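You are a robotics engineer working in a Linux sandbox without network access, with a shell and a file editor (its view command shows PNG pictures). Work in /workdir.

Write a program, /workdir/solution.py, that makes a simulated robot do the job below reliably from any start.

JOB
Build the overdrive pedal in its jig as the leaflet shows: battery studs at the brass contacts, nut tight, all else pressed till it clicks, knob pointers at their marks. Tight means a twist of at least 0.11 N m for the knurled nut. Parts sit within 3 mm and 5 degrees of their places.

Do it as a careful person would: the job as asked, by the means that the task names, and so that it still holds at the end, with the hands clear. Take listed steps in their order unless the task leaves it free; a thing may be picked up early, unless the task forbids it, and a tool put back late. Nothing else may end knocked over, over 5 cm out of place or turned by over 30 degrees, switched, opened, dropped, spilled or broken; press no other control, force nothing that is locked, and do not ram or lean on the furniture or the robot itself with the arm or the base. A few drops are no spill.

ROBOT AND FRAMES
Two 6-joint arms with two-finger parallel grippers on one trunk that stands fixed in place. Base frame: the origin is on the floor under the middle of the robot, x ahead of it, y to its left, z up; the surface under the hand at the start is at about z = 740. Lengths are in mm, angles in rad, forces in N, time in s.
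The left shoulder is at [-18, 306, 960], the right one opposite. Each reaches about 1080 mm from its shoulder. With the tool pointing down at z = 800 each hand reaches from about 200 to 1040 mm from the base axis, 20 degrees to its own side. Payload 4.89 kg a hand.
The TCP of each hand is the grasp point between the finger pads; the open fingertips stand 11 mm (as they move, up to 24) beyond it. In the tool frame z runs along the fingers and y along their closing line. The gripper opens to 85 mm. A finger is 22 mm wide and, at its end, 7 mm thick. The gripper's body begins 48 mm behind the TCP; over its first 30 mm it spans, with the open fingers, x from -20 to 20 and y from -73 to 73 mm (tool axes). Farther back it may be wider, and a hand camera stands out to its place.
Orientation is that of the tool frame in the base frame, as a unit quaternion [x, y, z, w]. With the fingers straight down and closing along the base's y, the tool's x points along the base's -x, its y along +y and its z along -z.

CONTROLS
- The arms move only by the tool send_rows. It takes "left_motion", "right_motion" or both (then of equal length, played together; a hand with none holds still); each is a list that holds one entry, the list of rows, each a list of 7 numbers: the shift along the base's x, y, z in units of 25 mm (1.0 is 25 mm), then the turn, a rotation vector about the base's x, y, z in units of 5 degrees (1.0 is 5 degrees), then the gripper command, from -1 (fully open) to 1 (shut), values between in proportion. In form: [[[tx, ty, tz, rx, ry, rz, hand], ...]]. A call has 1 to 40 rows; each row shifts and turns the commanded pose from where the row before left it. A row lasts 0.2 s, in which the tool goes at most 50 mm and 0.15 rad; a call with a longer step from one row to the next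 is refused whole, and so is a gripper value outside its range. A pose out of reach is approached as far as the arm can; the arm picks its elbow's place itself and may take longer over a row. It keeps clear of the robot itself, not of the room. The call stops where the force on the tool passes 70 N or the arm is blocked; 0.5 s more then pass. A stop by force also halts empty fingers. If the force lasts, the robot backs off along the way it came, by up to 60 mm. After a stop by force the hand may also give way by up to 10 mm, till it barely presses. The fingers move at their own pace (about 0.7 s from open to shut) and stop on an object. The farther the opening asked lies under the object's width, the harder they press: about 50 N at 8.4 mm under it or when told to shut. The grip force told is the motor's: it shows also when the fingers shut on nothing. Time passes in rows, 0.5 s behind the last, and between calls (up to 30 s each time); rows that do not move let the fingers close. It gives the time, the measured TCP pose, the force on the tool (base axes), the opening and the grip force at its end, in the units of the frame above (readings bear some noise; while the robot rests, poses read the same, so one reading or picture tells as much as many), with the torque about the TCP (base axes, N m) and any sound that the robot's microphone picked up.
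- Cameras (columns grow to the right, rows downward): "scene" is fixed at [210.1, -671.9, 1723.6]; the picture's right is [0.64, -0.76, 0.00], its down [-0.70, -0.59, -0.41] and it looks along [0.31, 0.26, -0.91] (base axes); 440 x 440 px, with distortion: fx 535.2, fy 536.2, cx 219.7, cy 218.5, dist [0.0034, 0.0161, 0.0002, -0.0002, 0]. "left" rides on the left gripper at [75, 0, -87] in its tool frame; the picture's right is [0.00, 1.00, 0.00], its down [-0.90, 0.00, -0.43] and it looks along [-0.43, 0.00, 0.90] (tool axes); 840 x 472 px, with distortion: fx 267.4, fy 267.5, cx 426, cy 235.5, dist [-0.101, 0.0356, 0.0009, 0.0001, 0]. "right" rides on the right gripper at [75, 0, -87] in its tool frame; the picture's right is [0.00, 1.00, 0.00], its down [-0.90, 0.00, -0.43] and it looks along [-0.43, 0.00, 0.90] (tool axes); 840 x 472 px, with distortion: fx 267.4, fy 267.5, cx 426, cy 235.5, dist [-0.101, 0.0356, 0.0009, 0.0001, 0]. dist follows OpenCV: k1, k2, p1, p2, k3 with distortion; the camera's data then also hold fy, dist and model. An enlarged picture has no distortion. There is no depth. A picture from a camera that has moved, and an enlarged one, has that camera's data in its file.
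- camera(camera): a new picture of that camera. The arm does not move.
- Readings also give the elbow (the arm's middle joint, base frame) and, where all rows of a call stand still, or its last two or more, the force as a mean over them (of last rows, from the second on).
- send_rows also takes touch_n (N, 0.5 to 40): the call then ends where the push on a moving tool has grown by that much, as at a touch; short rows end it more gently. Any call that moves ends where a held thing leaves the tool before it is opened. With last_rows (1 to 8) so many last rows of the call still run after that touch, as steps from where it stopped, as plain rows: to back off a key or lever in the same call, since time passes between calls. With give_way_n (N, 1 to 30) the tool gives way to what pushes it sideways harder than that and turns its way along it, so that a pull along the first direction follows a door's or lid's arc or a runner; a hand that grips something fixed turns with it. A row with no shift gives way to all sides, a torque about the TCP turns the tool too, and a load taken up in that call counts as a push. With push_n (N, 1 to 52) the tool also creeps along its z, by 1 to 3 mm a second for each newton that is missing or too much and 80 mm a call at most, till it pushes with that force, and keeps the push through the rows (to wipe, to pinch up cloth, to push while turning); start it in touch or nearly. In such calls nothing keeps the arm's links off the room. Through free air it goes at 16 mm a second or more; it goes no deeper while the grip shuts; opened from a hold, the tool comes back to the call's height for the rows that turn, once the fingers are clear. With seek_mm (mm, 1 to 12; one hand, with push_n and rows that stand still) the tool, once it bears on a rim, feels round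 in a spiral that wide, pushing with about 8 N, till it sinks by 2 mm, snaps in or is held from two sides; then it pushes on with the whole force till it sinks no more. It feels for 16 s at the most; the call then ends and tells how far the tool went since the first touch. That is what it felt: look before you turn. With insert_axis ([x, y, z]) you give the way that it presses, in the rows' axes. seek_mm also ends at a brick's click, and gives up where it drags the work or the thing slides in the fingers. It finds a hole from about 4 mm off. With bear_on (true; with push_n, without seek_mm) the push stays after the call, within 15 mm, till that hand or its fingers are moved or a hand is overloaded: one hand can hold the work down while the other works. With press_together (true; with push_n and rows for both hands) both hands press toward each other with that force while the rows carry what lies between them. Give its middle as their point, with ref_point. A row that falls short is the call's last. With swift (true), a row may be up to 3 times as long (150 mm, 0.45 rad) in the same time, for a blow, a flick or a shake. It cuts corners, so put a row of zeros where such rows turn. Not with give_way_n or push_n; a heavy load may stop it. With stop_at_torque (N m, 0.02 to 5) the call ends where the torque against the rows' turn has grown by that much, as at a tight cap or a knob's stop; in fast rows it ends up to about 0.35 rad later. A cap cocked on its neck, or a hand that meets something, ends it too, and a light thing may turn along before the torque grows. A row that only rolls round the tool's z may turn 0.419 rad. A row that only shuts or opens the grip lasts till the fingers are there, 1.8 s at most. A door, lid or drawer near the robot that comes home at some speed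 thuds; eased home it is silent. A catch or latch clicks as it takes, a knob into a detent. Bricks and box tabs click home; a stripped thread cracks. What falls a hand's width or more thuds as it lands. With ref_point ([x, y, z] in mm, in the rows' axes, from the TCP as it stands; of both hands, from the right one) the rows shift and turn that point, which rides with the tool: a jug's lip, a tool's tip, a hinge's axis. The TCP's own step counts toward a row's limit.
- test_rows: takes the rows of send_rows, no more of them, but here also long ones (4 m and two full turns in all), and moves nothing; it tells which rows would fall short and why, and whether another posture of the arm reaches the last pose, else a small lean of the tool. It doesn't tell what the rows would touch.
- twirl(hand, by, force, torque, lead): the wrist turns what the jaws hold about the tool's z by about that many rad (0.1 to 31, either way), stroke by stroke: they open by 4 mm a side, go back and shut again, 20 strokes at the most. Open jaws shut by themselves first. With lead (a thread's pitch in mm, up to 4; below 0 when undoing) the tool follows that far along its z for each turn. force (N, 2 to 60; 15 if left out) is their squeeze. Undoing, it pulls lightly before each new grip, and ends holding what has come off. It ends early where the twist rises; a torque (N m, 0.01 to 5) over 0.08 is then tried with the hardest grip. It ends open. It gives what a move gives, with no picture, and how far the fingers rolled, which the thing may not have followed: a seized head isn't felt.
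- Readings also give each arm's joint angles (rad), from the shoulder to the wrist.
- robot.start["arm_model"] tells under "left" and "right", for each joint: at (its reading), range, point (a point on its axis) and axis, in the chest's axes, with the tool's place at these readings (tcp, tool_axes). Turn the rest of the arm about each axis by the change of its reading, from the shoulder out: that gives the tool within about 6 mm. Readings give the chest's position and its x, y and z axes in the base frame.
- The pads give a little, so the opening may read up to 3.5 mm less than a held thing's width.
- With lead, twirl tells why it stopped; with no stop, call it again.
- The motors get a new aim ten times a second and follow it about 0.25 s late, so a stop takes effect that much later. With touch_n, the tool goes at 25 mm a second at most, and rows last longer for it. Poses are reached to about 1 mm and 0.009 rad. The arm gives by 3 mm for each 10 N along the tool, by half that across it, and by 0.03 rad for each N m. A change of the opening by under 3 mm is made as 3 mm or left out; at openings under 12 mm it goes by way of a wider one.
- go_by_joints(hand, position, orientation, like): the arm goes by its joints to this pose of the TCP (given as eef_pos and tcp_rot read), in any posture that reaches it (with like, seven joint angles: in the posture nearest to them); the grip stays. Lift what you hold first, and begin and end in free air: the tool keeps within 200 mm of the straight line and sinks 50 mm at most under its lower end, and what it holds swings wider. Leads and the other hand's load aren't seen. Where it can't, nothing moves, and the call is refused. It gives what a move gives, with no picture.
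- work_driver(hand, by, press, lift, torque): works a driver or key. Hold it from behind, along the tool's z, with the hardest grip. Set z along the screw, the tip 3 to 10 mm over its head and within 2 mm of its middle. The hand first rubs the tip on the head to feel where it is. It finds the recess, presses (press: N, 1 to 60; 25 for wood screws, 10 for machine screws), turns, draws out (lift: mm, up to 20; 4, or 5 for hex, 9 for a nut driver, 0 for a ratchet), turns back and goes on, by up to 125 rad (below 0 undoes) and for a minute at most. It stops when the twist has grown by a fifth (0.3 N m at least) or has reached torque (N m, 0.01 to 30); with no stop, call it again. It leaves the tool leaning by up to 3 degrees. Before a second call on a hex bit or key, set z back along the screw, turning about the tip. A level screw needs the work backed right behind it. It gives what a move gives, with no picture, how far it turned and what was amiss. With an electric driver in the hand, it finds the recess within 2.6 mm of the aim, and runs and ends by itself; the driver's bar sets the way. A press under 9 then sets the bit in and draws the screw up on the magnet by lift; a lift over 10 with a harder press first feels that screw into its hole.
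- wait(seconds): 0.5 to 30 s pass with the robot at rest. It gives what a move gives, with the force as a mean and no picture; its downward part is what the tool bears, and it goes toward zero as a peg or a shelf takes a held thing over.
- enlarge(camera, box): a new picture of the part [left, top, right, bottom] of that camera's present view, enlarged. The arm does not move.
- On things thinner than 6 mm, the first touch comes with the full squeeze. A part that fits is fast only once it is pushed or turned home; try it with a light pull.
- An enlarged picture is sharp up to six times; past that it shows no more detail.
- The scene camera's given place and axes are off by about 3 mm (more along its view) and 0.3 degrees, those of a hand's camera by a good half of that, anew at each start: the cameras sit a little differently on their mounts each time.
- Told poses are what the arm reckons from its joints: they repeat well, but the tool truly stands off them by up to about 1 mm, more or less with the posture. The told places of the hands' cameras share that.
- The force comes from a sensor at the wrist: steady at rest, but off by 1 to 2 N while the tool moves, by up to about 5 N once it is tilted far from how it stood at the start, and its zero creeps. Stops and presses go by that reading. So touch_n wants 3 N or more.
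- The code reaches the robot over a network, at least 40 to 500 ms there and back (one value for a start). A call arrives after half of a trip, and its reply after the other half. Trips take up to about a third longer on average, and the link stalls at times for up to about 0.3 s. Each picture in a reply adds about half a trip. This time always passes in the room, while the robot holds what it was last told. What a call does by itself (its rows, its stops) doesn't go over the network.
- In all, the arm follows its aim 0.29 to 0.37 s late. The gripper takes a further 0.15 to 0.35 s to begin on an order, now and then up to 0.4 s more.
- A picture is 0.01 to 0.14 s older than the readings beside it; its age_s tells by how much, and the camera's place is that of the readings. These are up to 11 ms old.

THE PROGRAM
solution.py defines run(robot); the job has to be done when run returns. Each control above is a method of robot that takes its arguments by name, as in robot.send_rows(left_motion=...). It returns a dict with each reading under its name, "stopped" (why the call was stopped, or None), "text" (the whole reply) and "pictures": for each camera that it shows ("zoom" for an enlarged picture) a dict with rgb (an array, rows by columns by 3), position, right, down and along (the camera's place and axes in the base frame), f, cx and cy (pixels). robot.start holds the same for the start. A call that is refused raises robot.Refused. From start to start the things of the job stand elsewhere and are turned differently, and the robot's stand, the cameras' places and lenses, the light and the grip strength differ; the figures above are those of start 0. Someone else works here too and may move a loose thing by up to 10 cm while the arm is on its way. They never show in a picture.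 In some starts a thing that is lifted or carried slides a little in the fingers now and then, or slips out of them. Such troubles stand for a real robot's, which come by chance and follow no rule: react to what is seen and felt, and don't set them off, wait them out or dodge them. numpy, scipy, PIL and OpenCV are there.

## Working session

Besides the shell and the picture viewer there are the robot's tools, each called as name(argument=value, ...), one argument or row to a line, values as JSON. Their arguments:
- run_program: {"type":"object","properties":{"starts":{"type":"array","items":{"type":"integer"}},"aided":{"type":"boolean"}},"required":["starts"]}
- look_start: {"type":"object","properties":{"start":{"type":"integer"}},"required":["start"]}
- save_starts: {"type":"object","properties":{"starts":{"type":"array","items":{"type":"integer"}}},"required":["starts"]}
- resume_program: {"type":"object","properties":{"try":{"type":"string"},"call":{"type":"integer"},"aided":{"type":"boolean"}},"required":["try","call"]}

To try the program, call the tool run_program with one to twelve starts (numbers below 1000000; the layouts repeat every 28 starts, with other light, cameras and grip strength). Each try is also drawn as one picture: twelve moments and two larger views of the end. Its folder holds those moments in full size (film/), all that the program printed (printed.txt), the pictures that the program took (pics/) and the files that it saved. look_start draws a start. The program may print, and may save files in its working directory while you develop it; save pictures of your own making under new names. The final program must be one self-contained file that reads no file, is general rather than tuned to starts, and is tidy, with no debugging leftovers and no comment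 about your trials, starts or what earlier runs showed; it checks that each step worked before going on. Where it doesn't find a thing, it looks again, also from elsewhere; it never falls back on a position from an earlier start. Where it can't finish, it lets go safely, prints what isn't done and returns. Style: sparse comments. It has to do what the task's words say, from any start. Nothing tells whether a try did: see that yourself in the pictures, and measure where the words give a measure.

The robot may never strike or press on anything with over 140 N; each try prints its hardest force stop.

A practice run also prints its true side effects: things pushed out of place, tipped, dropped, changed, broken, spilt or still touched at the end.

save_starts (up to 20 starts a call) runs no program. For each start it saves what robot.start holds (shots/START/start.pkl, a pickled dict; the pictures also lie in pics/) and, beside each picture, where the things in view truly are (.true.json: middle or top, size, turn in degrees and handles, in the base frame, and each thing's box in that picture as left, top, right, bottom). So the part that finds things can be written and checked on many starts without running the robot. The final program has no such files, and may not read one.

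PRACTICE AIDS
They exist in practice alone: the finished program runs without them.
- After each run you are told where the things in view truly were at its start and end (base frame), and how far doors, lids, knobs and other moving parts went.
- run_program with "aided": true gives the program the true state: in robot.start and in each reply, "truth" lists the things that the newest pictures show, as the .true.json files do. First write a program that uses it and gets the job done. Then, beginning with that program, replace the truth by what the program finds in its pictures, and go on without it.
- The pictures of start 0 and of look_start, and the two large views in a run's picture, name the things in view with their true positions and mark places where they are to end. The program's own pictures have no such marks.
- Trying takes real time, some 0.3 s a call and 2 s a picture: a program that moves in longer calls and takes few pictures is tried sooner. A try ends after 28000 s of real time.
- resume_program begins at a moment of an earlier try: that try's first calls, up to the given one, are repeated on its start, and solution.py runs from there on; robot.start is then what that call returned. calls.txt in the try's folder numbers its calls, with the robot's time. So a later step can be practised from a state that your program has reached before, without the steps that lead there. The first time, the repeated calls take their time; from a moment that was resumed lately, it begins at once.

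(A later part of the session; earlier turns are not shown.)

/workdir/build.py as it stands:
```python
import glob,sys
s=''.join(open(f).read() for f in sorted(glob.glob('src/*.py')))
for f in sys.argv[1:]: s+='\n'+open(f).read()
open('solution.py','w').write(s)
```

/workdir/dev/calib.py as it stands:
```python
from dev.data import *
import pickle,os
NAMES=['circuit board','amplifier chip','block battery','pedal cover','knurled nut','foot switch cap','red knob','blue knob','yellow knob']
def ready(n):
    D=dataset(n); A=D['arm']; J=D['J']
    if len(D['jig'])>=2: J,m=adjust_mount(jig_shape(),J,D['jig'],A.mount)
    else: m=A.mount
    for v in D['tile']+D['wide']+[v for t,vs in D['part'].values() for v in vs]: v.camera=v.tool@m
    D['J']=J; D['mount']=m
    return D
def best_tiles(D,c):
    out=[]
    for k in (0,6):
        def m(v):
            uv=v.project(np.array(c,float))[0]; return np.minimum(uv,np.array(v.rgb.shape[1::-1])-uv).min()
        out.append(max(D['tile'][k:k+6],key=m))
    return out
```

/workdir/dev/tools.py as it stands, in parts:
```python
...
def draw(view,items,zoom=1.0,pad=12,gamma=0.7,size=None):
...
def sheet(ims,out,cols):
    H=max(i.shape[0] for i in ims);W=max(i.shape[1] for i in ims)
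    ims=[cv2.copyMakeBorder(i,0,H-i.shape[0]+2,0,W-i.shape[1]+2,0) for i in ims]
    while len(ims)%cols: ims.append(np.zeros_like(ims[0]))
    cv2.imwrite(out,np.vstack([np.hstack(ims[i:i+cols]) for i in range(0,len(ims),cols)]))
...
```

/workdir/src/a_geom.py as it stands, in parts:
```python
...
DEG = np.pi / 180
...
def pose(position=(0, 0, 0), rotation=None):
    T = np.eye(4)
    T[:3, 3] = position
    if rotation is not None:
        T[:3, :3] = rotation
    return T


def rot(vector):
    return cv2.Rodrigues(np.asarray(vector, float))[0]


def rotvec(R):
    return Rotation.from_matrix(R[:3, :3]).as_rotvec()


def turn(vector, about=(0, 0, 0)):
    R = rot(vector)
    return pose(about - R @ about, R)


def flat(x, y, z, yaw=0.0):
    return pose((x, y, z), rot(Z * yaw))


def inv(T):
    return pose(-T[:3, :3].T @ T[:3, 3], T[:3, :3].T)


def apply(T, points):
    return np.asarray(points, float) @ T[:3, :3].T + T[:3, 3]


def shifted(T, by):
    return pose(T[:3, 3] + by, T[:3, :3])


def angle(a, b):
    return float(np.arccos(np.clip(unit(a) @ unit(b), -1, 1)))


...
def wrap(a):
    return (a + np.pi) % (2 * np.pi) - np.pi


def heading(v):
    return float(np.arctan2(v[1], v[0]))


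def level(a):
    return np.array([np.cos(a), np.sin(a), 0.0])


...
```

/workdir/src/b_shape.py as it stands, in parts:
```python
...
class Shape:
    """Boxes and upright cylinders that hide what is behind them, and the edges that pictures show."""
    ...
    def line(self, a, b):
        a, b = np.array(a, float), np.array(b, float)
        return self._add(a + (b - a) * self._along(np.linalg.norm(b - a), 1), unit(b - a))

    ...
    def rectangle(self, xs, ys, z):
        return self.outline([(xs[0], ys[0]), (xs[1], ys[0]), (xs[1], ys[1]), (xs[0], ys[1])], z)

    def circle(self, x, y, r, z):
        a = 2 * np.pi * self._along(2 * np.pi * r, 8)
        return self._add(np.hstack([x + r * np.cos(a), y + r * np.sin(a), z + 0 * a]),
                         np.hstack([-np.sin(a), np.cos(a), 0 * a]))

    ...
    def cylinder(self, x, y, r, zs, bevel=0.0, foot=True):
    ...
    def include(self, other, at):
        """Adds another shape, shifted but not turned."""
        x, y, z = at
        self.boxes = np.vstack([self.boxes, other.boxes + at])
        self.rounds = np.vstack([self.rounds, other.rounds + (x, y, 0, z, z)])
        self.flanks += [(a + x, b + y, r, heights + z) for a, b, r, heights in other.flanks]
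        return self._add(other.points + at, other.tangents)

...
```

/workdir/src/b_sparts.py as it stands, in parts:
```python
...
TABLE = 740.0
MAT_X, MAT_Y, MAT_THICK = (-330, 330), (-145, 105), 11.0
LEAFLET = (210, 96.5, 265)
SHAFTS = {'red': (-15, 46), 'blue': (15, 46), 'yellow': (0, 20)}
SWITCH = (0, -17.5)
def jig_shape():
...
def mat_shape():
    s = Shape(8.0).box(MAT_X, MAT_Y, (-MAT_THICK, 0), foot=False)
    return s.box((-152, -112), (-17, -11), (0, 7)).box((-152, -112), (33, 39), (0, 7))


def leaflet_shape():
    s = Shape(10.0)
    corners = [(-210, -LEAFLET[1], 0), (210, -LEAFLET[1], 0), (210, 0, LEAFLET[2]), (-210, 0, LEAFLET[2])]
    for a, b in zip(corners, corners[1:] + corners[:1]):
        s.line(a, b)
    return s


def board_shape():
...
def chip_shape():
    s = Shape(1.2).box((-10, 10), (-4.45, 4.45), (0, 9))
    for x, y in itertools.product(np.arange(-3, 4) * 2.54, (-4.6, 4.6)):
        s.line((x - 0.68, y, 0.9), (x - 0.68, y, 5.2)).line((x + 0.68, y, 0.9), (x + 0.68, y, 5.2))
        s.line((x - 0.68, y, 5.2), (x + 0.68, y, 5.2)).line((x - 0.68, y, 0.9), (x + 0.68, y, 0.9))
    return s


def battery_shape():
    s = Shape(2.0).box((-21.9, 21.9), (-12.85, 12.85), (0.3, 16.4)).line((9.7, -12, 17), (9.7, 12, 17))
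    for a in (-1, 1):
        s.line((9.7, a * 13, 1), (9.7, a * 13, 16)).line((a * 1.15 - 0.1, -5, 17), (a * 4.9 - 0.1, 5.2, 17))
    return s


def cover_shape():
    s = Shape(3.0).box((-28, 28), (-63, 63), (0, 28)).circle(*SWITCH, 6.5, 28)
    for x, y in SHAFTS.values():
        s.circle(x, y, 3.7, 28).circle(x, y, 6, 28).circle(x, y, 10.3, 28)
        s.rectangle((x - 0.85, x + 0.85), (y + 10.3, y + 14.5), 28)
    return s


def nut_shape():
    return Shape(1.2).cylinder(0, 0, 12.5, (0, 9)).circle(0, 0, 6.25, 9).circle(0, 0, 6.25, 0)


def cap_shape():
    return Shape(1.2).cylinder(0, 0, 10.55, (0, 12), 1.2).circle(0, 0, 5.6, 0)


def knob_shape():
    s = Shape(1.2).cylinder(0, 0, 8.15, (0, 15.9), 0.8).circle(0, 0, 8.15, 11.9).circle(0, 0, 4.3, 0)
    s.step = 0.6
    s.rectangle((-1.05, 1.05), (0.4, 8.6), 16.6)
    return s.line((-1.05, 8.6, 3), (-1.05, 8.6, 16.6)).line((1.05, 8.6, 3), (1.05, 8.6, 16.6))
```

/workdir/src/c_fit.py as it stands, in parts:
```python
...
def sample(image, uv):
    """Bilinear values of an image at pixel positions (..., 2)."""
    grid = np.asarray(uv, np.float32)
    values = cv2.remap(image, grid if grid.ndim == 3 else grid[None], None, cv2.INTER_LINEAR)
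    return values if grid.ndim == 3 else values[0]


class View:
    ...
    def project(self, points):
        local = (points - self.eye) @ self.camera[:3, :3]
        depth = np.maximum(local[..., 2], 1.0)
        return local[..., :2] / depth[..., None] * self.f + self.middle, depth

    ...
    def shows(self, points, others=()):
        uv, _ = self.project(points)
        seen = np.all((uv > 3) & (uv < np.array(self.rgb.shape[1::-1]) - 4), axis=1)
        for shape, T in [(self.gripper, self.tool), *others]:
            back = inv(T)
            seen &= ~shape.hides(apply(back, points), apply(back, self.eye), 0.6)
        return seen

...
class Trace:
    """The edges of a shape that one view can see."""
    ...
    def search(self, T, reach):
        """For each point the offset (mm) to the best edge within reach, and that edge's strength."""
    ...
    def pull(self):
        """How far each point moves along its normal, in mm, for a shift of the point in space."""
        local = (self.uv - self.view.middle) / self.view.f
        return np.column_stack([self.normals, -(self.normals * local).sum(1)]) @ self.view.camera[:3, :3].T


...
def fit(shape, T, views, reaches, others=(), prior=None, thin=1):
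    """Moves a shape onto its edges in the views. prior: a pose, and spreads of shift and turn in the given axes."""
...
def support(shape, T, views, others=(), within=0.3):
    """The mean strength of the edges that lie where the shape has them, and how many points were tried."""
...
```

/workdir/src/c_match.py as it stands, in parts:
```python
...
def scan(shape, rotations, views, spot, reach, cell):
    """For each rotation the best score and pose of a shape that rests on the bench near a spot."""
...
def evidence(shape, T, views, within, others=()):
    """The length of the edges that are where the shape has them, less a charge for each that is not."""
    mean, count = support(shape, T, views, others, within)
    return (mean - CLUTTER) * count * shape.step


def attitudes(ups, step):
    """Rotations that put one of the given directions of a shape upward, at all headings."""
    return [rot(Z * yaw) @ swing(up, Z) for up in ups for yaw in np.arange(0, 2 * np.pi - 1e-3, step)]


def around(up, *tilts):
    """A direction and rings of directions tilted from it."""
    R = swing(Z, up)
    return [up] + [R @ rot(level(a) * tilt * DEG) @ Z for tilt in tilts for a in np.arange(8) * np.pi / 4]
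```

View /workdir/tmp/m.png

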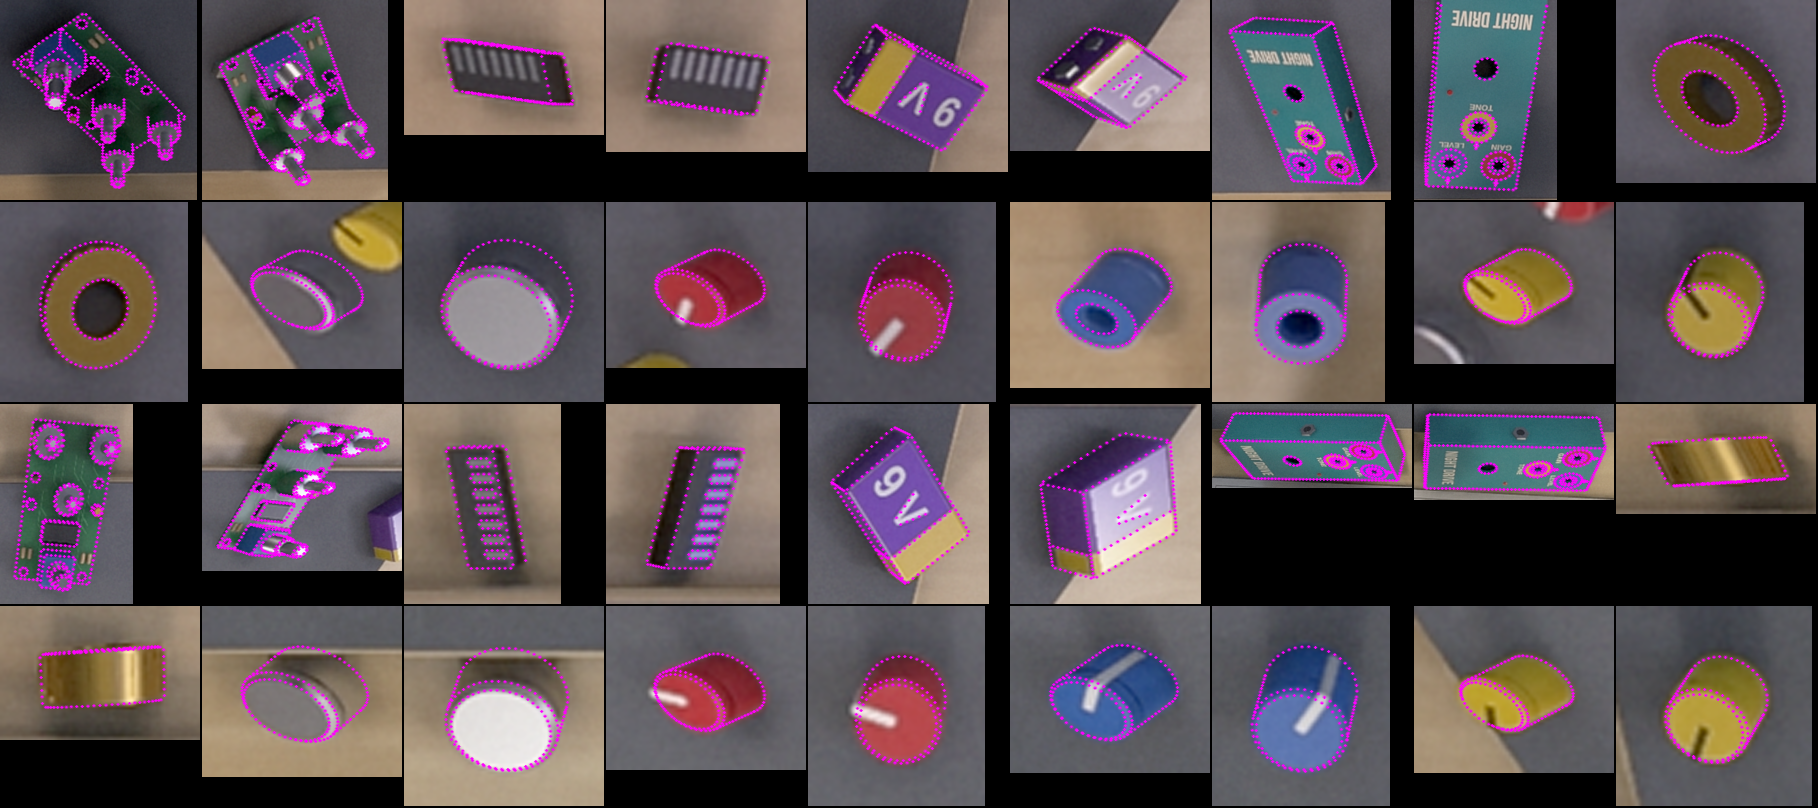

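```bash
cd /workdir && cat > tmp/t5.py <<'EOF'
from dev.calib import *
def mosaic(views,J,cell=1.0,z=0.):
    xs,ys=np.arange(-470,470,cell),np.arange(240,-230,-cell)
    g=apply(J,np.stack([*np.meshgrid(xs,ys),np.full((len(ys),len(xs)),z)],-1))
    out=np.zeros(g.shape,np.float32); best=np.zeros(g.shape[:2])
    for v in views:
        uv,_=v.project(g); m=np.minimum(uv,np.array(v.rgb.shape[1::-1])-1-uv).min(-1)
        k=m>best; out[k]=sample(v.rgb,uv)[k]; best=np.maximum(best,m)
    return out
ims=[];rows=[]
for n in SETS:
    D=ready(n); J=D['J']
    M=mosaic(D['tile'][:6] if n%2 else D['tile'][6:],J)
    mat=np.median(M[140:380,150:790].reshape(-1,3),0)
    print(n,'mat',mat,'table',np.median(M[395:425,150:790].reshape(-1,3),0))
    ims.append(cv2.resize(np.clip(M/mat*70,0,255).astype(np.uint8)[...,::-1],None,fx=.66,fy=.66,interpolation=cv2.INTER_AREA))
    row=[]
    for k in NAMES:
        t=D['truth'].get(k)
        if t is None: continue
        c=np.array(t['centre']); r={'circuit board':50,'pedal cover':70,'block battery':28}.get(k,16)
        for v in best_tiles(D,c):
            uv,d=v.project(c); h=r*v.f/d
            g=uv+np.stack(np.meshgrid(*[np.linspace(-h,h,100)]*2),-1)
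            row.append(np.clip(sample(v.rgb,g)/mat*70,0,255).astype(np.uint8)[...,::-1])
    rows+=row+[np.zeros((100,100,3),np.uint8)]*(18-len(row))
sheet(ims,'tmp/m.png',3); sheet(rows,'tmp/m2.png',18)
EOF
./py tmp/t5.py
```

```text
0 mat [60. 60. 65.] table [118.  99.  81.]
2 mat [68. 65. 71.] table [131. 105. 108.]
4 mat [53. 52. 60.] table [127. 103.  88.]
5 mat [64. 61. 63.] table [139. 109.  81.]
6 mat [64. 63. 68.] table [144. 119.  99.]
8 mat [56. 55. 58.] table [127. 101.  79.]
9 mat [62. 64. 70.] table [131. 109.  85.]
11 mat [68. 64. 66.] table [159. 125.  93.]
12 mat [66. 66. 72.] table [137. 114.  91.]
14 mat [71. 71. 78.] table [164. 134. 108.]
16 mat [74. 72. 81.] table [167. 137. 111.]
19 mat [64. 64. 69.] table [141. 115.  88.]
```

View /workdir/tmp/m.png

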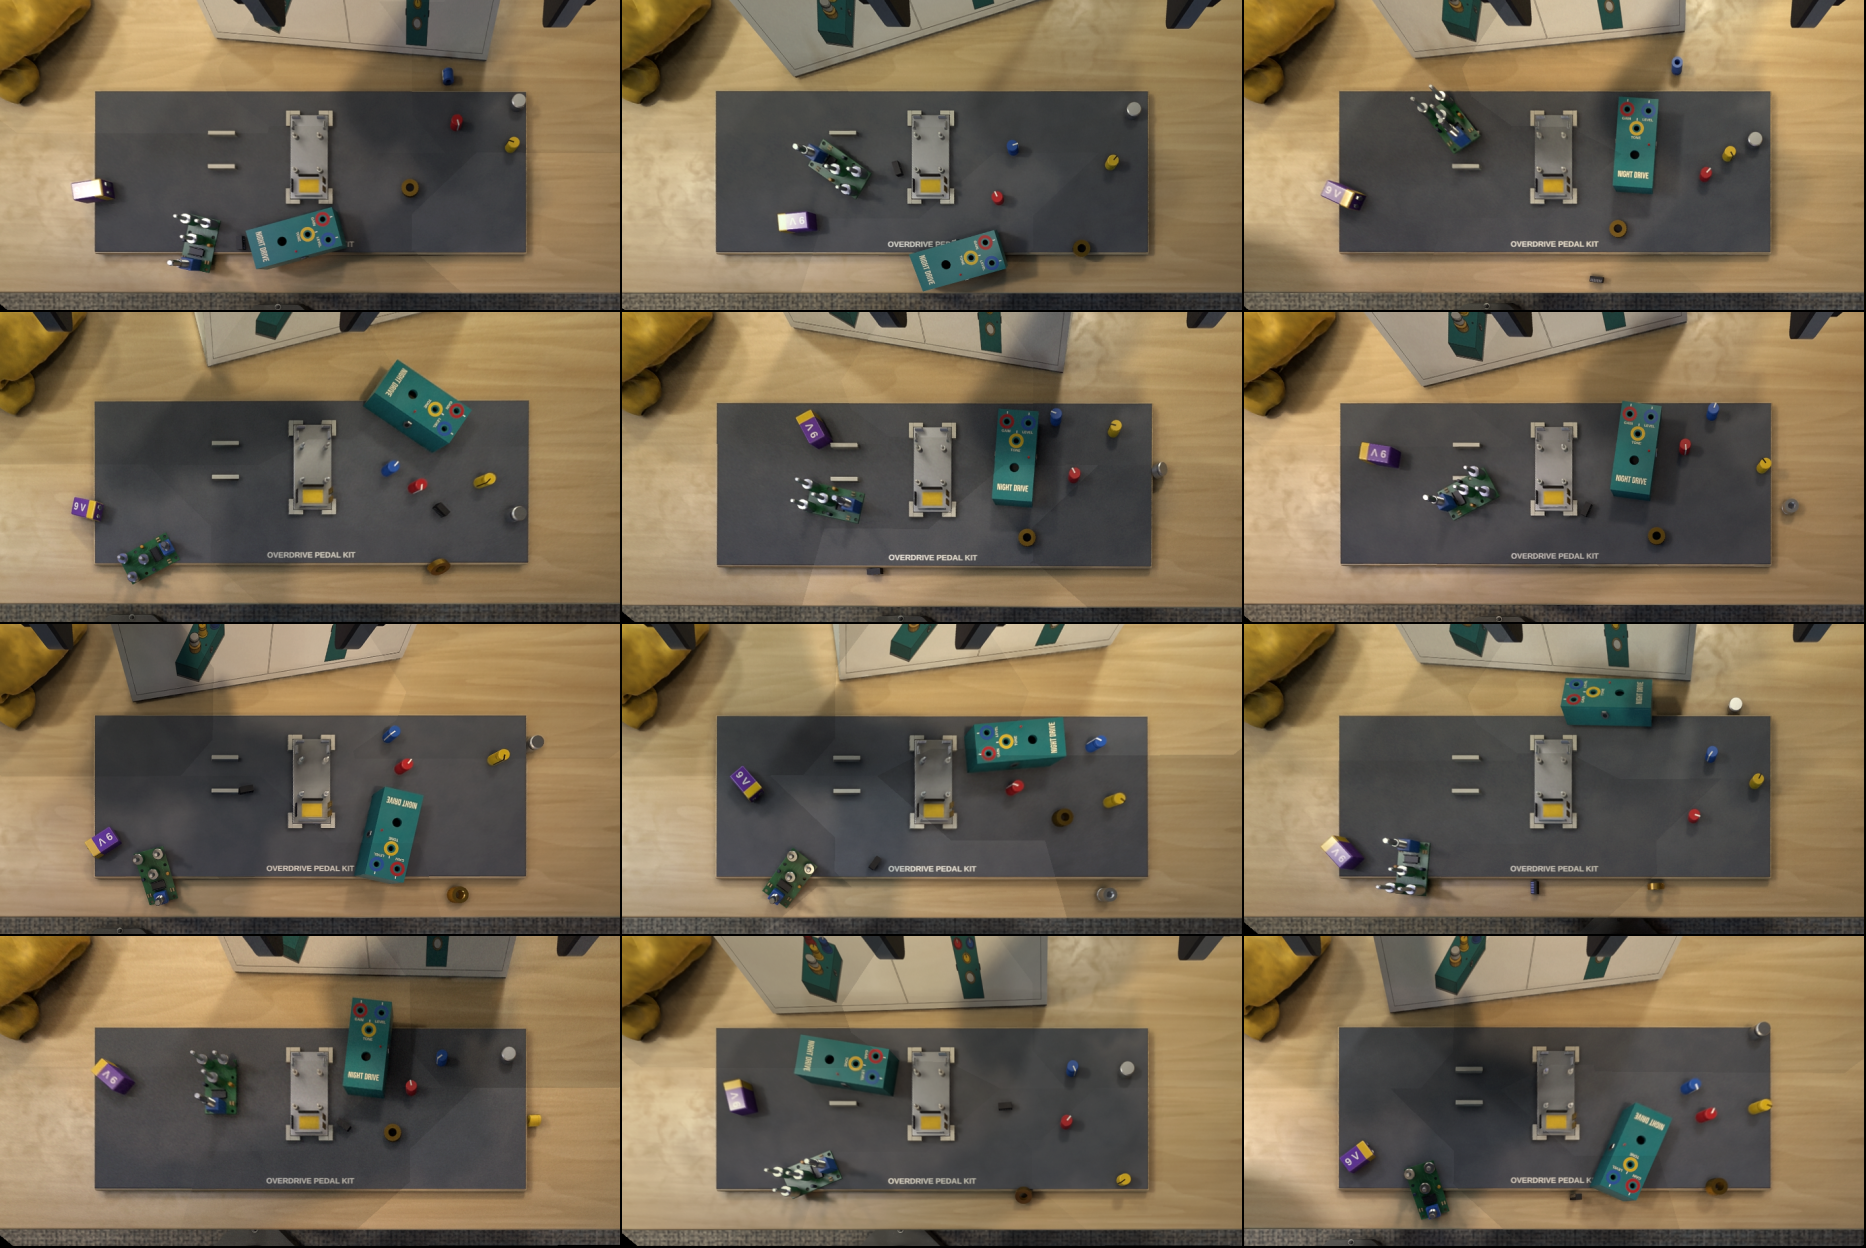

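View /workdir/tmp/m2.png

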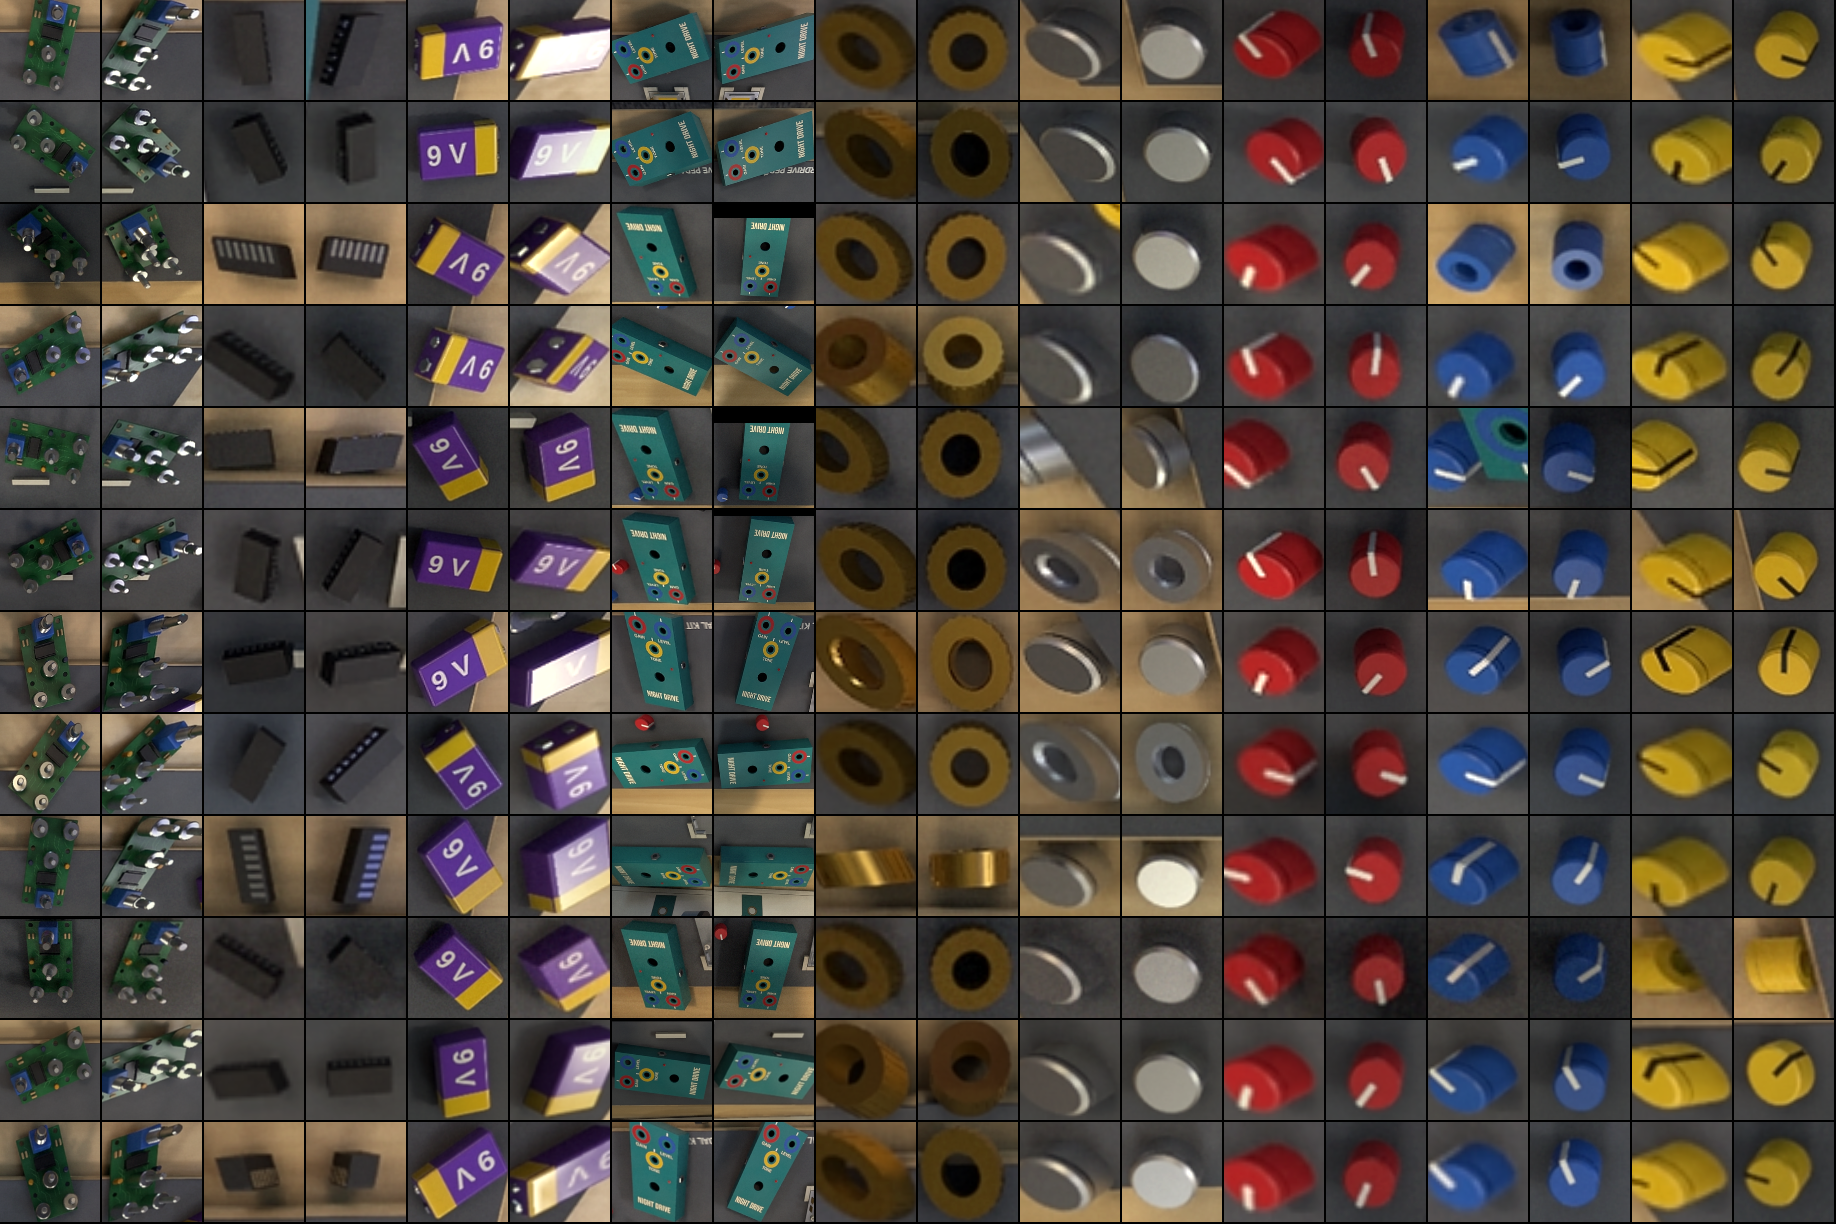

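```bash
cd /workdir
python3 - <<'EOF'
import re
s=open('src/b_sparts.py').read()
s=s.replace('''def knob_shape():
    s = Shape(1.2).cylinder(0, 0, 8.15, (0, 15.9), 0.8).circle(0, 0, 8.15, 11.9).circle(0, 0, 4.3, 0)
    s.step = 0.6
    s.rectangle((-1.05, 1.05), (0.4, 8.6), 16.6)
''','''def knob_body():
    return Shape(1.2).cylinder(0, 0, 8.15, (0, 15.9), 0.8).circle(0, 0, 8.15, 11.9).circle(0, 0, 4.3, 0)


def knob_shape():
    s = knob_body()
    s.step = 0.6
    s.rectangle((-1.05, 1.05), (0.4, 8.6), 16.6)
''')
open('src/b_sparts.py','w').write(s)
EOF
cat > src/c_parts.py <<'EOF'
# ---------------------------------------------------------------- the loose parts

class Part:
    """A loose part: its looks, where it may be pinched, its seat in the jig, and where it is now.

    colour is its colour beside a mat of grey 70; ups are the directions of it that may point up; twins are turns
    that leave it looking nearly the same. A pinch is (heading of the closing line, width, middle, half length,
    heights) of two opposite faces; a round part's may have any heading.
    """

    def __init__(self, name, shape, seat, colour, ups, twins, pinches, tip, lead_in, body=None):
        self.name, self.shape, self.seat, self.colour = name, shape, pose(seat), np.array(colour, float)
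        self.pinches, self.tip, self.lead_in, self.body = pinches, tip, lead_in, body or shape
        self.round = not len(shape.boxes)
        self.radius = np.linalg.norm(shape.points - shape.centre, axis=1).max()
        self.cell = float(np.clip(self.radius / 13, 1, 3))
        self.attitudes = attitudes(ups, min(15 * DEG, 3 * self.cell / self.radius))
        self.twins = [turn(np.multiply(v, DEG), self.body.centre) for v in twins]
        self.pose, self.doubt, self.fitted = None, 0.0, False

    @property
    def centre(self):
        return apply(self.pose, self.shape.centre)

    def match(self, views, spot, reach, others=()):
        """The best pose near a spot, and the evidence for it."""
        found = sorted(scan(self.body, self.attitudes, views, spot, reach, self.cell), key=lambda f: -f[0])
        columns, poses = slice(2, 3) if self.round else slice(0, 3), []
        for _, T in found:
            if len(poses) < 4 and all(np.abs(T - U)[:3, columns].max() > 0.35 for U in poses):
                poses.append(T)
        poses = [fit(self.body, T, views, (2 * self.cell, 1.4 * self.cell, 1.2), others) for T in poses]
        poses.sort(key=lambda T: -evidence(self.body, T, views, 0.5, others))
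        poses = [T @ twin for T in poses[:2] for twin in [np.eye(4)] + self.twins]
        poses.sort(key=lambda T: -evidence(self.shape, T, views, 0.7, others))
        poses = [fit(self.shape, T, views, (1.5, 1.0), others) for T in poses[:4]]
        return max(((evidence(self.shape, T, views, 0.4, others), T) for T in poses), key=lambda f: f[0])

    def likeness(self, colours):
        """From 0 to 1: how like its own the given logarithmic colours are."""
        own = np.log((self.colour + 12) / 82)
        tint = own - own.mean()
        apart = colours - own
        brighter = apart.mean(-1, keepdims=True)
        spread = 0.3 * np.linalg.norm(tint) + 0.1
        return np.exp(-0.5 * (((apart - brighter) ** 2).sum(-1) / spread ** 2 + (brighter[..., 0] / 0.45) ** 2))


def kit():
    """The parts in the order of the leaflet."""
    meridian = [rot(X * a * DEG) @ Z for a in range(0, 181, 15)]
    rolls = [Z * a for a in range(15, 360, 15)]
    flips = [level(a * DEG) * 180 for a in np.arange(0, 180, 7.5)]
    return [
        Part('board', board_shape(), (0, 0, 12), (25, 75, 40), around(Z, 12), [],
             [(0, 18, SWITCH, 9, (2.1, 18)), (90, 18, SWITCH, 9, (7.2, 18))], tip=9, lead_in=6.5),
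        Part('chip', chip_shape(), (0, 1.3, 16.5), (35, 35, 35), around(Z, 20) + around(Y, 25) + [-Z, X],
             [X * 90, X * 180, X * 270], [(0, 20, (0, 0), 4.4, (0, 9)), (90, 9, (0, 0), 10, (0, 9))], tip=3.5, lead_in=3),
        Part('battery', battery_shape(), (-1, -43.8, 4.5), (100, 45, 145), around(Z, 17) + [Y, -Y], [Z * 180, Y * 180, X * 180],
             [(0, 46, (1, 0), 12, (0, 16.4)), (90, 25.7, (0, 0), 21, (0, 16.4))], tip=11.5, lead_in=11),
        Part('cover', cover_shape(), (0, 0, 4.5), (25, 110, 110), around(Z, 13), [Z * 180],
             [(0, 56, (0, 0), 45, (0, 28))], tip=15, lead_in=51),
        Part('nut', nut_shape(), (*SWITCH, 33.4), (110, 75, 20), meridian[:7], [],
             [(0, 25, (0, 0), 0, (0, 9))], tip=2.5, lead_in=22),
        Part('cap', cap_shape(), (*SWITCH, 46.5), (135, 135, 135), meridian, [X * 180],
             [(0, 21, (0, 0), 0, (0, 11))], tip=2.5, lead_in=9),
        *(Part(f'{name} knob', knob_shape(), (*SHAFTS[name], 34), colour, meridian, rolls + flips,
               [(0, 16.3, (0, 0), 0, (0, 15))], tip=5, lead_in=13, body=knob_body())
          for name, colour in (('red', (165, 25, 30)), ('blue', (35, 75, 155)), ('yellow', (195, 160, 25))))]


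EOF
cat > src/c_plan.py <<'EOF'
# ---------------------------------------------------------------- pictures laid flat on the bench

class Sheet:
    """A level grid of points, on which pictures are laid flat."""

    def __init__(self, frame, xs, ys, cell):
        self.frame, self.corner, self.cell = frame, np.array([xs[0], ys[0]]), cell
        x, y = np.meshgrid(np.arange(*xs, cell), np.arange(*ys, cell))
        self.points = apply(frame, np.stack([x, y, 0 * x], -1))

    def blur(self, image, mm):
        return cv2.GaussianBlur(np.asarray(image, np.float32), (0, 0), mm / self.cell)

    def lay(self, view):
        """A picture's logarithmic colours on the grid, and where it has any."""
        pitch = self.cell * view.f / np.linalg.norm(self.frame[:3, 3] - view.eye)
        rgb = cv2.GaussianBlur(view.rgb.astype(np.float32), (0, 0), max(0.4 * pitch, 0.5))
        uv, _ = view.project(self.points)
        seen = np.all((uv > 3) & (uv < np.array(rgb.shape[1::-1]) - 4), axis=-1)
        seen[seen] = view.shows(self.points[seen])
        return np.log(sample(rgb, uv) + 12), seen

    def covered(self, points, eye):
        """The cells that a convex thing hides from an eye."""
        points, eye = apply(inv(self.frame), points), apply(inv(self.frame), eye)
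        ground = eye + (points - eye) * eye[2] / np.maximum(eye[2] - points[:, 2:], 0.2 * eye[2])
        hull = cv2.convexHull(np.round((ground[:, :2] - self.corner) / self.cell).astype(np.int32))
        return cv2.fillConvexPoly(np.zeros(self.points.shape[:2], np.uint8), hull, 1) > 0

    def find(self, views, weights, template, radius, yaws):
        """The pose at which a template of signs best fits the contrast in a mix of the colours."""
        contrast = np.zeros(self.points.shape[:2], np.float32)
        for view in views:
            colours, seen = self.lay(view)
            mix = colours @ np.array(weights, np.float32)
            contrast += np.tanh(4 * (mix - self.blur(mix * seen, 40) / (self.blur(seen, 40) + 1e-3))) * seen
        steps = np.arange(-(radius // self.cell), radius // self.cell + 1) * self.cell
        found = []
        for yaw in yaws:
            kernel = template(*np.moveaxis(np.stack(np.meshgrid(steps, steps), -1) @ rot(Z * yaw)[:2, :2], -1, 0))
            score = cv2.filter2D(contrast, -1, np.float32(kernel / np.abs(kernel).sum()), borderType=cv2.BORDER_CONSTANT)
            best = np.unravel_index(score.argmax(), score.shape)
            found.append((score[best], pose(self.points[best], self.frame[:3, :3] @ rot(Z * yaw))))
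        return max(found, key=lambda f: f[0])[1]


def mat_template(x, y):
    mat = np.maximum(np.abs(x) - MAT_X[1], np.abs(y - np.mean(MAT_Y)) - np.ptp(MAT_Y) / 2)
    plate = np.maximum(np.abs(x) - 30, np.abs(y) - 65)
    return np.sign(mat) * (np.abs(mat) < 25) - 2 * np.sign(plate) * (np.abs(plate) < 15)


def leaflet_template(x, y):
    return np.sign(np.maximum(np.abs(x) - LEAFLET[0], -y)) * (np.abs(y) < 16) * (np.abs(x) < LEAFLET[0] + 25)


def find_mat(views):
    """The jig's rough pose, its far end away from the robot."""
    sheet = Sheet(pose(Z * (TABLE + MAT_THICK)), (50, 1400), (-1100, 1100), 5.0)
    T = sheet.find(views, (2, 0, -1), mat_template, 390, np.arange(0, 360, 3) * DEG)
    if T[:2, 1] @ T[:2, 3] < 0:
        T = T @ turn(Z * np.pi, Y * np.mean(MAT_Y))
    return T


def find_leaflet(views, jig):
    sheet = Sheet(shifted(jig, -Z * MAT_THICK), (-480, 480), (MAT_Y[1] + 4, 330), 3.0)
    T = sheet.find(views, (1, 0, -1), leaflet_template, 240, np.arange(-36, 37, 1.5) * DEG) @ pose(Y * LEAFLET[1])
    return fit(leaflet_shape(), T, views, (12, 8, 5, 3), prior=(T, (15, 15, 0.5, 0.002, 0.002, 0.05), np.eye(3)))


def best_views(views, point):
    """Of the views from each viewpoint, the one that has a point nearest to its middle."""
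    chosen = {}
    for view in views:
        uv = view.project(point)[0]
        margin, key = np.minimum(uv, np.array(view.rgb.shape[1::-1]) - uv).min(), tuple(np.round(view.eye))
        if margin > chosen.get(key, (5,))[0]:
            chosen[key] = margin, view
    return [view for _, view in chosen.values()]


class Overview:
    """Where on the bench things of a part's colour lie, with what is known already blanked out."""

    def __init__(self, views, jig):
        self.sheet = sheet = Sheet(shifted(jig, Z * 4), (-480, 480), (-260, 260), 2.0)
        x, y, _ = np.moveaxis(apply(inv(jig), sheet.points), -1, 0)
        on_mat = (np.abs(x) < MAT_X[1]) & (y > MAT_Y[0]) & (y < MAT_Y[1])
        self.layers = []
        for view in views:
            colours, seen = sheet.lay(view)
            if (seen & on_mat).sum() < 500:
                continue
            colours -= np.median(colours[seen & on_mat], axis=0)
            seen = cv2.erode(seen.astype(np.uint8), np.ones((3, 3))) > 0
            gx, gy = (cv2.Sobel(colours, -1, *d) / 8 for d in ((1, 0), (0, 1)))
            size = np.sqrt((gx * gx + gy * gy).sum(-1, keepdims=True))
            gx, gy = (g / (size + 0.08) for g in (gx, gy))
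            tensor = np.stack([g.sum(-1) for g in (gx * gx, gx * gy, gy * gy)], -1)
            ray = view.eye - sheet.points
            weight = seen * (ray[..., 2] / np.linalg.norm(ray, axis=-1)) ** 4
            self.layers.append((view.eye, colours, tensor, weight, seen))

    def blank(self, points):
        for eye, *_, free in self.layers:
            free &= ~cv2.dilate(self.sheet.covered(points, eye).astype(np.uint8), np.ones((3, 3))).astype(bool)

    def spots(self, part, count):
        sheet, size = self.sheet, 0.4 * part.radius
        total, weights = 0.0, 1e-3
        for _, colours, tensor, weight, free in self.layers:
            xx, xy, yy = np.moveaxis(sheet.blur(tensor * free[..., None], 1.3 * size), -1, 0)
            corners = np.sqrt(np.maximum((xx + yy) / 2 - np.hypot((xx - yy) / 2, xy), 0))
            total = total + weight * free * corners * sheet.blur(part.likeness(colours) * free, size)
            weights = weights + weight * (0.2 + 0.8 * free)
        score = total / weights
        score -= sheet.blur(score, 4 * size)
        for _ in range(count):
            best = np.unravel_index(score.argmax(), score.shape)
            yield score[best], sheet.points[best]
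            score[np.linalg.norm(sheet.points - sheet.points[best], axis=-1) < 1.2 * part.radius] = -1


EOF
python3 build.py; cat > tmp/t6.py <<'EOF'
from dev.calib import *
LONG=dict(zip(['board','chip','battery','cover','nut','cap','red knob','blue knob','yellow knob'],NAMES))
for n in list(map(int,sys.argv[1:])) or SETS:
    D=ready(n); J=D['J']; t0=time.time()
    mat=mat_shape().include(jig_shape(),(0,0,0))
    for k in (0,1):
        V=D['tile'][6*k:6*k+6]; Jk=fit(mat,J,V,(5,3,2,1.2))
        for v in V+[D['wide'][k]]: v.camera=J@inv(Jk)@v.camera
    L=find_leaflet(D['wide'],J); t=D['truth']['pedal leaflet']
    print(n,'leaflet',np.round(L[:2,3]-t['centre'][:2],1),round(np.degrees(wrap(heading(L[:3,0])-t['yaw']*DEG)),1),'%.2f'%support(leaflet_shape(),L,D['wide'],(),2)[0])
    O=Overview(D['tile'],J); O.blank(apply(J,jig_shape().points)); O.blank(apply(L,leaflet_shape().points))
    for b in mat_shape().boxes[1:]: O.blank(apply(J,list(itertools.product(*b.T))))
    P=kit(); others=[(mat,J)]; ims=[]
    for p in [P[i] for i in (3,0,2,6,7,8,4,5,1)]:
        t=D['truth'].get(LONG[p.name]); out=[]
        for s,spot in O.spots(p,4):
            V=best_views(D['tile'],spot)
            e,T=p.match(V,spot,6+0.35*p.radius,others); out.append((e,T,s,spot,support(p.shape,T,V,others,0.4)[0],V))
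        i=int(np.argmax([o[0] for o in out])); e,T,s,spot,sup,V=out[i]; p.pose=T
        err=p.centre-t['centre'] if t else np.zeros(3); tilt=np.degrees(angle(T[:3,2],Z))
        bad=t is None or np.abs(err[:2]).max()>2.5 or (abs(tilt-t['tilt'])>5 and p.name!='nut') or (p.name not in('nut','cap') and t['tilt']<45 and abs(wrap((heading(T[:3,0])-t['yaw']*DEG)*(2 if p.name=='chip' else 1)))>.15)
        if bad or i or sup<.33 or out[1][2]>.6*out[0][2]: print('  BAD' if bad else '     ',p.name,i,np.round(err,1),'spot',np.round((spot-p.centre)[:2]),'yaw %.0f/%.0f tilt %.0f/%.0f'%(np.degrees(heading(T[:3,0])),t['yaw'],tilt,t['tilt']) if t else '',[(round(float(o[2])*100,1),round(o[0]),round(o[4],2)) for o in out])
        O.blank(apply(T,p.shape.points)); others.append((p.shape,T))
    print('   %.1fs'%(time.time()-t0))
EOF
./py tmp/t6.py
```

```text
0 leaflet [ 7.5 -3.7] 0.1 0.41
  BAD red knob 2 [ 1.3 -3.2 -3.4] spot [ 11. -15.] yaw 108/105 tilt 4/0 [(19.4, 59, 0.45), (9.9, 58, 0.45), (2.9, 59, 0.45), (2.9, 13, 0.3)]
  BAD blue knob 0 [ 3.4 -3.5 -2.4] spot [-3.  2.] yaw 104/94 tilt 87/90 [(18.3, 51, 0.45), (3.0, 3, 0.23), (1.3, -3, 0.2), (1.2, 10, 0.26)]
  BAD yellow knob 2 [ 2.8 -6.4 -7.3] spot [  8. -11.] yaw -20/-20 tilt 6/0 [(22.6, 32, 0.36), (10.9, -3, 0.2), (9.8, 33, 0.36), (9.1, -4, 0.2)]
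      nut 0 [ 0.2 -1.5 -4.7] spot [-3.  2.] yaw 75/-180 tilt 5/0 [(19.1, 79, 0.53), (18.1, 7, 0.25), (16.2, 12, 0.26), (14.9, 13, 0.27)]
  BAD cap 0 [ 3.3 -5.3 -4.7] spot [-0.  3.] yaw 93/104 tilt 3/0 [(15.5, 75, 0.5), (11.4, 12, 0.26), (9.9, 53, 0.4), (9.7, 63, 0.45)]
  BAD chip 3 [-11.    1.8   3.5] spot [ 4. -6.] yaw -142/-177 tilt 95/0 [(23.1, 74, 0.41), (22.0, 66, 0.37), (21.1, 30, 0.29), (20.1, 102, 0.49)]
   20.3s
2 leaflet [5.2 5.1] -0.2 0.32
      board 0 [-0.9  2.2 -3.2] spot [-13. -15.] yaw 144/143 tilt 9/9 [(6.7, 272, 0.3), (3.1, -202, 0.13), (1.0, -5, 0.13), (1.0, -438, 0.06)]
  BAD red knob 1 [-0.  -0.4 -4.6] spot [  5. -14.] yaw -68/-65 tilt 6/0 [(23.4, 52, 0.38), (3.0, 53, 0.37), (2.4, -3, 0.19), (2.2, 4, 0.24)]
  BAD blue knob 3 [-148.1  182.5   -7.9] spot [ 3. 11.] yaw 51/-161 tilt 100/0 [(22.3, 37, 0.33), (5.1, 39, 0.33), (1.3, 26, 0.38), (1.2, 52, 0.39)]
  BAD yellow knob 0 [ 2.9 -3.7 -6.6] spot [-0.  0.] yaw -64/-130 tilt 10/0 [(24.6, 54, 0.38), (13.0, -6, 0.19), (9.8, 12, 0.29), (6.4, -7, 0.18)]
      nut 2 [ 0.  -2.5 -8.9] spot [-5.  8.] yaw 65/-170 tilt 20/0 [(16.6, 8, 0.25), (16.2, 29, 0.32), (15.9, 44, 0.39), (13.7, 44, 0.37)]
  BAD cap 1 [-213.5  347.2   17.2] spot [13. -7.] yaw 90/-39 tilt 98/0 [(16.2, 55, 0.33), (12.6, 104, 0.45), (12.0, 20, 0.28), (12.0, 29, 0.37)]
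  BAD chip 3 [-190.4 -148.4   12.4] spot [-12. -11.] yaw 90/-163 tilt 168/0 [(22.5, 38, 0.28), (19.5, 41, 0.31), (19.4, -7, 0.2), (19.3, 52, 0.35)]
   24.0s
4 leaflet [5.1 6.3] -0.3 0.46
      board 0 [-0.2  1.6 -0.5] spot [-5. 12.] yaw -8/-7 tilt 4/7 [(5.3, 219, 0.28), (1.7, -346, 0.09), (1.1, -126, 0.07), (0.9, -339, 0.13)]
  BAD battery 0 [-0.6  4.2 -4.5] spot [-8.  3.] yaw -70/-70 tilt 10/0 [(10.1, 81, 0.33), (1.4, -21, 0.18), (1.2, 26, 0.27), (1.1, 18, 0.27)]
  BAD red knob 0 [ 4.1 -1.6 -1.5] spot [-3.  0.] yaw 151/-88 tilt 12/0 [(20.9, 19, 0.31), (6.1, 19, 0.31), (3.0, 18, 0.29), (2.4, 13, 0.27)]
  BAD blue knob 1 [ 4.9  0.6 -0.5] spot [-15.  -7.] yaw 33/141 tilt 174/180 [(12.4, 52, 0.42), (4.7, 53, 0.42), (0.9, 16, 0.28), (0.9, -1, 0.21)]
  BAD yellow knob 0 [ 4.9 -1.7 -6. ] spot [3. 1.] yaw 165/163 tilt 9/0 [(24.4, 29, 0.35), (10.7, -1, 0.22), (10.5, -3, 0.21), (10.1, 17, 0.3)]
      nut 0 [ 0.1 -1.2 -2. ] spot [-3. -4.] yaw 143/-136 tilt 2/0 [(19.6, 134, 0.58), (18.3, 2, 0.23), (16.1, 4, 0.24), (12.7, 22, 0.29)]
  BAD cap 2 [ 4.2 -3.  -3.6] spot [-2.  4.] yaw 70/-104 tilt 4/0 [(18.2, 1, 0.22), (17.7, 42, 0.34), (16.5, 46, 0.39), (15.1, 23, 0.3)]
  BAD chip 2 [-66.8  30.5  17.9] spot [-10.  -2.] yaw -44/-52 tilt 178/90 [(20.9, 165, 0.43), (20.8, 192, 0.49), (20.5, 193, 0.44), (20.4, 102, 0.37)]
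   25.9sTraceback (most recent call last):
  File "/workdir/tmp/t6.py", line 9, in <module>
    L=find_leaflet(D['wide'],J); t=D['truth']['pedal leaflet']
                                   ~~~~~~~~~~^^^^^^^^^^^^^^^^^
KeyError: 'pedal leaflet'
```

```bash
cd /workdir && cat > tmp/t7.py <<'EOF'
from dev.calib import *
for n in SETS:
    D=ready(n); J=D['J']
    out=[]
    for k in (0,1):
        V=D['tile'][6*k:6*k+6]; Jk=fit(jig_shape(),J,V,(3,2,1.2),prior=(J,(2,2,2,.001,.001,.002),np.eye(3)))
        out.append(np.round((inv(J)@Jk)[:3,3],1))
    offs=[]
    for a,b in (((-330,-140),(-330,100)),((330,-140),(330,100)),((-320,-145),(320,-145)),((-320,105),(320,105))):
        s=Shape(8.).line((*a,0),(*b,0)); r=[]
        for k in (0,1):
            o=[]
            for v in D['tile'][6*k:6*k+6]:
                tr=Trace(v,s,J)
                if len(tr.points)>3:
                    off,st=tr.search(J,6); p=tr.pull()@J[:3,:3]; ax=0 if a[0]==b[0] else 1
                    o+=list((off/p[:,ax])[st>.4])
            r.append(round(float(np.median(o)),1))
        offs.append(r)
    print(n,np.round(J[2,3],1),np.round(D['mount'][:3,3],1),np.round(np.degrees(rotvec(inv(D['arm'].told_mount)@D['mount'])),2),out,offs)
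D=ready(4);J=D['J']
sheet([draw(D['tile'][i],[(mat_shape(),J)],zoom=1,pad=30) for i in (0,1,4,5,10,11)],'tmp/m.png',2)
EOF
./py tmp/t7.py
```

```text
0 747.4 [ 75.9  -1.  -87.9] [ 0.03 -0.05 -0.04] [array([0.3, 0.1, 0.7]), array([-0.1,  0.5,  0.1])] [[3.9, 3.4], [-2.3, -3.6], [0.0, -0.2], [-3.2, -3.0]]
2 746.7 [ 76.2  -0.1 -87.7] [ 0.05 -0.03  0.01] [array([-0.7,  0.7, -0.1]), array([-0.9,  0.7,  0. ])] [[2.9, 1.7], [-4.4, -3.8], [0.5, 0.6], [-3.0, -2.7]]
4 749.3 [ 75.3   0.5 -88. ] [0.05 0.01 0.16] [array([0.3, 0.8, 1.2]), array([0.4, 0.7, 0. ])] [[3.5, 3.8], [-2.0, -3.0], [0.3, 0.3], [-2.0, -2.9]]
5 751.0 [ 75.5  -0.1 -87.9] [0. 0. 0.] [array([ 0.5, -1.4,  1.5]), array([-0.6, -1. , -0.5])] [[3.1, 2.2], [0.5, -1.5], [1.2, 1.8], [0.8, 0.4]]
6 751.0 [ 75.4   0.1 -87.5] [-0.  0.  0.] [array([-3.4, -3.3,  4.6]), array([ 2.7, -1.7,  3.2])] [[5.2, 3.1], [6.3, 1.8], [-0.4, 0.4], [-3.5, -2.8]]
8 749.3 [ 76.9  -0.3 -88. ] [ 0.06 -0.01  0.03] [array([-0.3,  0.6,  1.3]), array([ 0.5,  1.1, -0.6])] [[3.4, 5.5], [-2.2, -2.2], [0.7, 0.2], [-2.0, -2.5]]
9 750.0 [ 75.5  -0.6 -87.6] [-0.04 -0.03  0.05] [array([-0.3,  0. ,  0.5]), array([-0.8,  1. , -0.5])] [[3.3, 2.6], [-3.3, -3.5], [0.1, 0.2], [-3.2, -2.4]]
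11 749.9 [ 74.9  -1.  -88.3] [-0.03 -0.03 -0.06] [array([-0.5, -0.7,  0.3]), array([-0.6, -0.2,  0. ])] [[3.2, 2.4], [-3.9, -3.3], [-0.8, -0.1], [-4.3, -3.9]]
12 753.7 [ 75.2  -0.6 -87.7] [ 0.01 -0.03 -0.09] [array([-0.4, -0.3,  0.4]), array([ 0.2, -0.3,  0.4])] [[3.3, 3.8], [-3.4, -3.1], [0.0, -0.0], [-3.5, -3.7]]
14 754.2 [ 73.4   1.8 -87.7] [-0.11  0.08  0.1 ] [array([ 0.4, -1. ,  0.9]), array([-0.1, -0.3, -0.3])] [[4.2, 3.2], [-2.3, -3.7], [-0.4, 0.1], [-4.2, -3.7]]
16 755.4 [ 72.4   1.  -87.6] [-0.11  0.02  0.08] [array([-1. , -0.4,  1.5]), array([-0.4, -0.8,  0.4])] [[2.7, 2.3], [-4.3, -3.7], [0.2, -0.5], [-3.2, -4.3]]
19 751.9 [ 75.5   1.6 -87.7] [0.04 0.08 0.13] [array([-0.2,  0. ,  1.1]), array([ 0.2, -0.3, -0.1])] [[3.4, 3.8], [-2.7, -3.0], [-0.0, -0.6], [-3.0, -3.9]]
```

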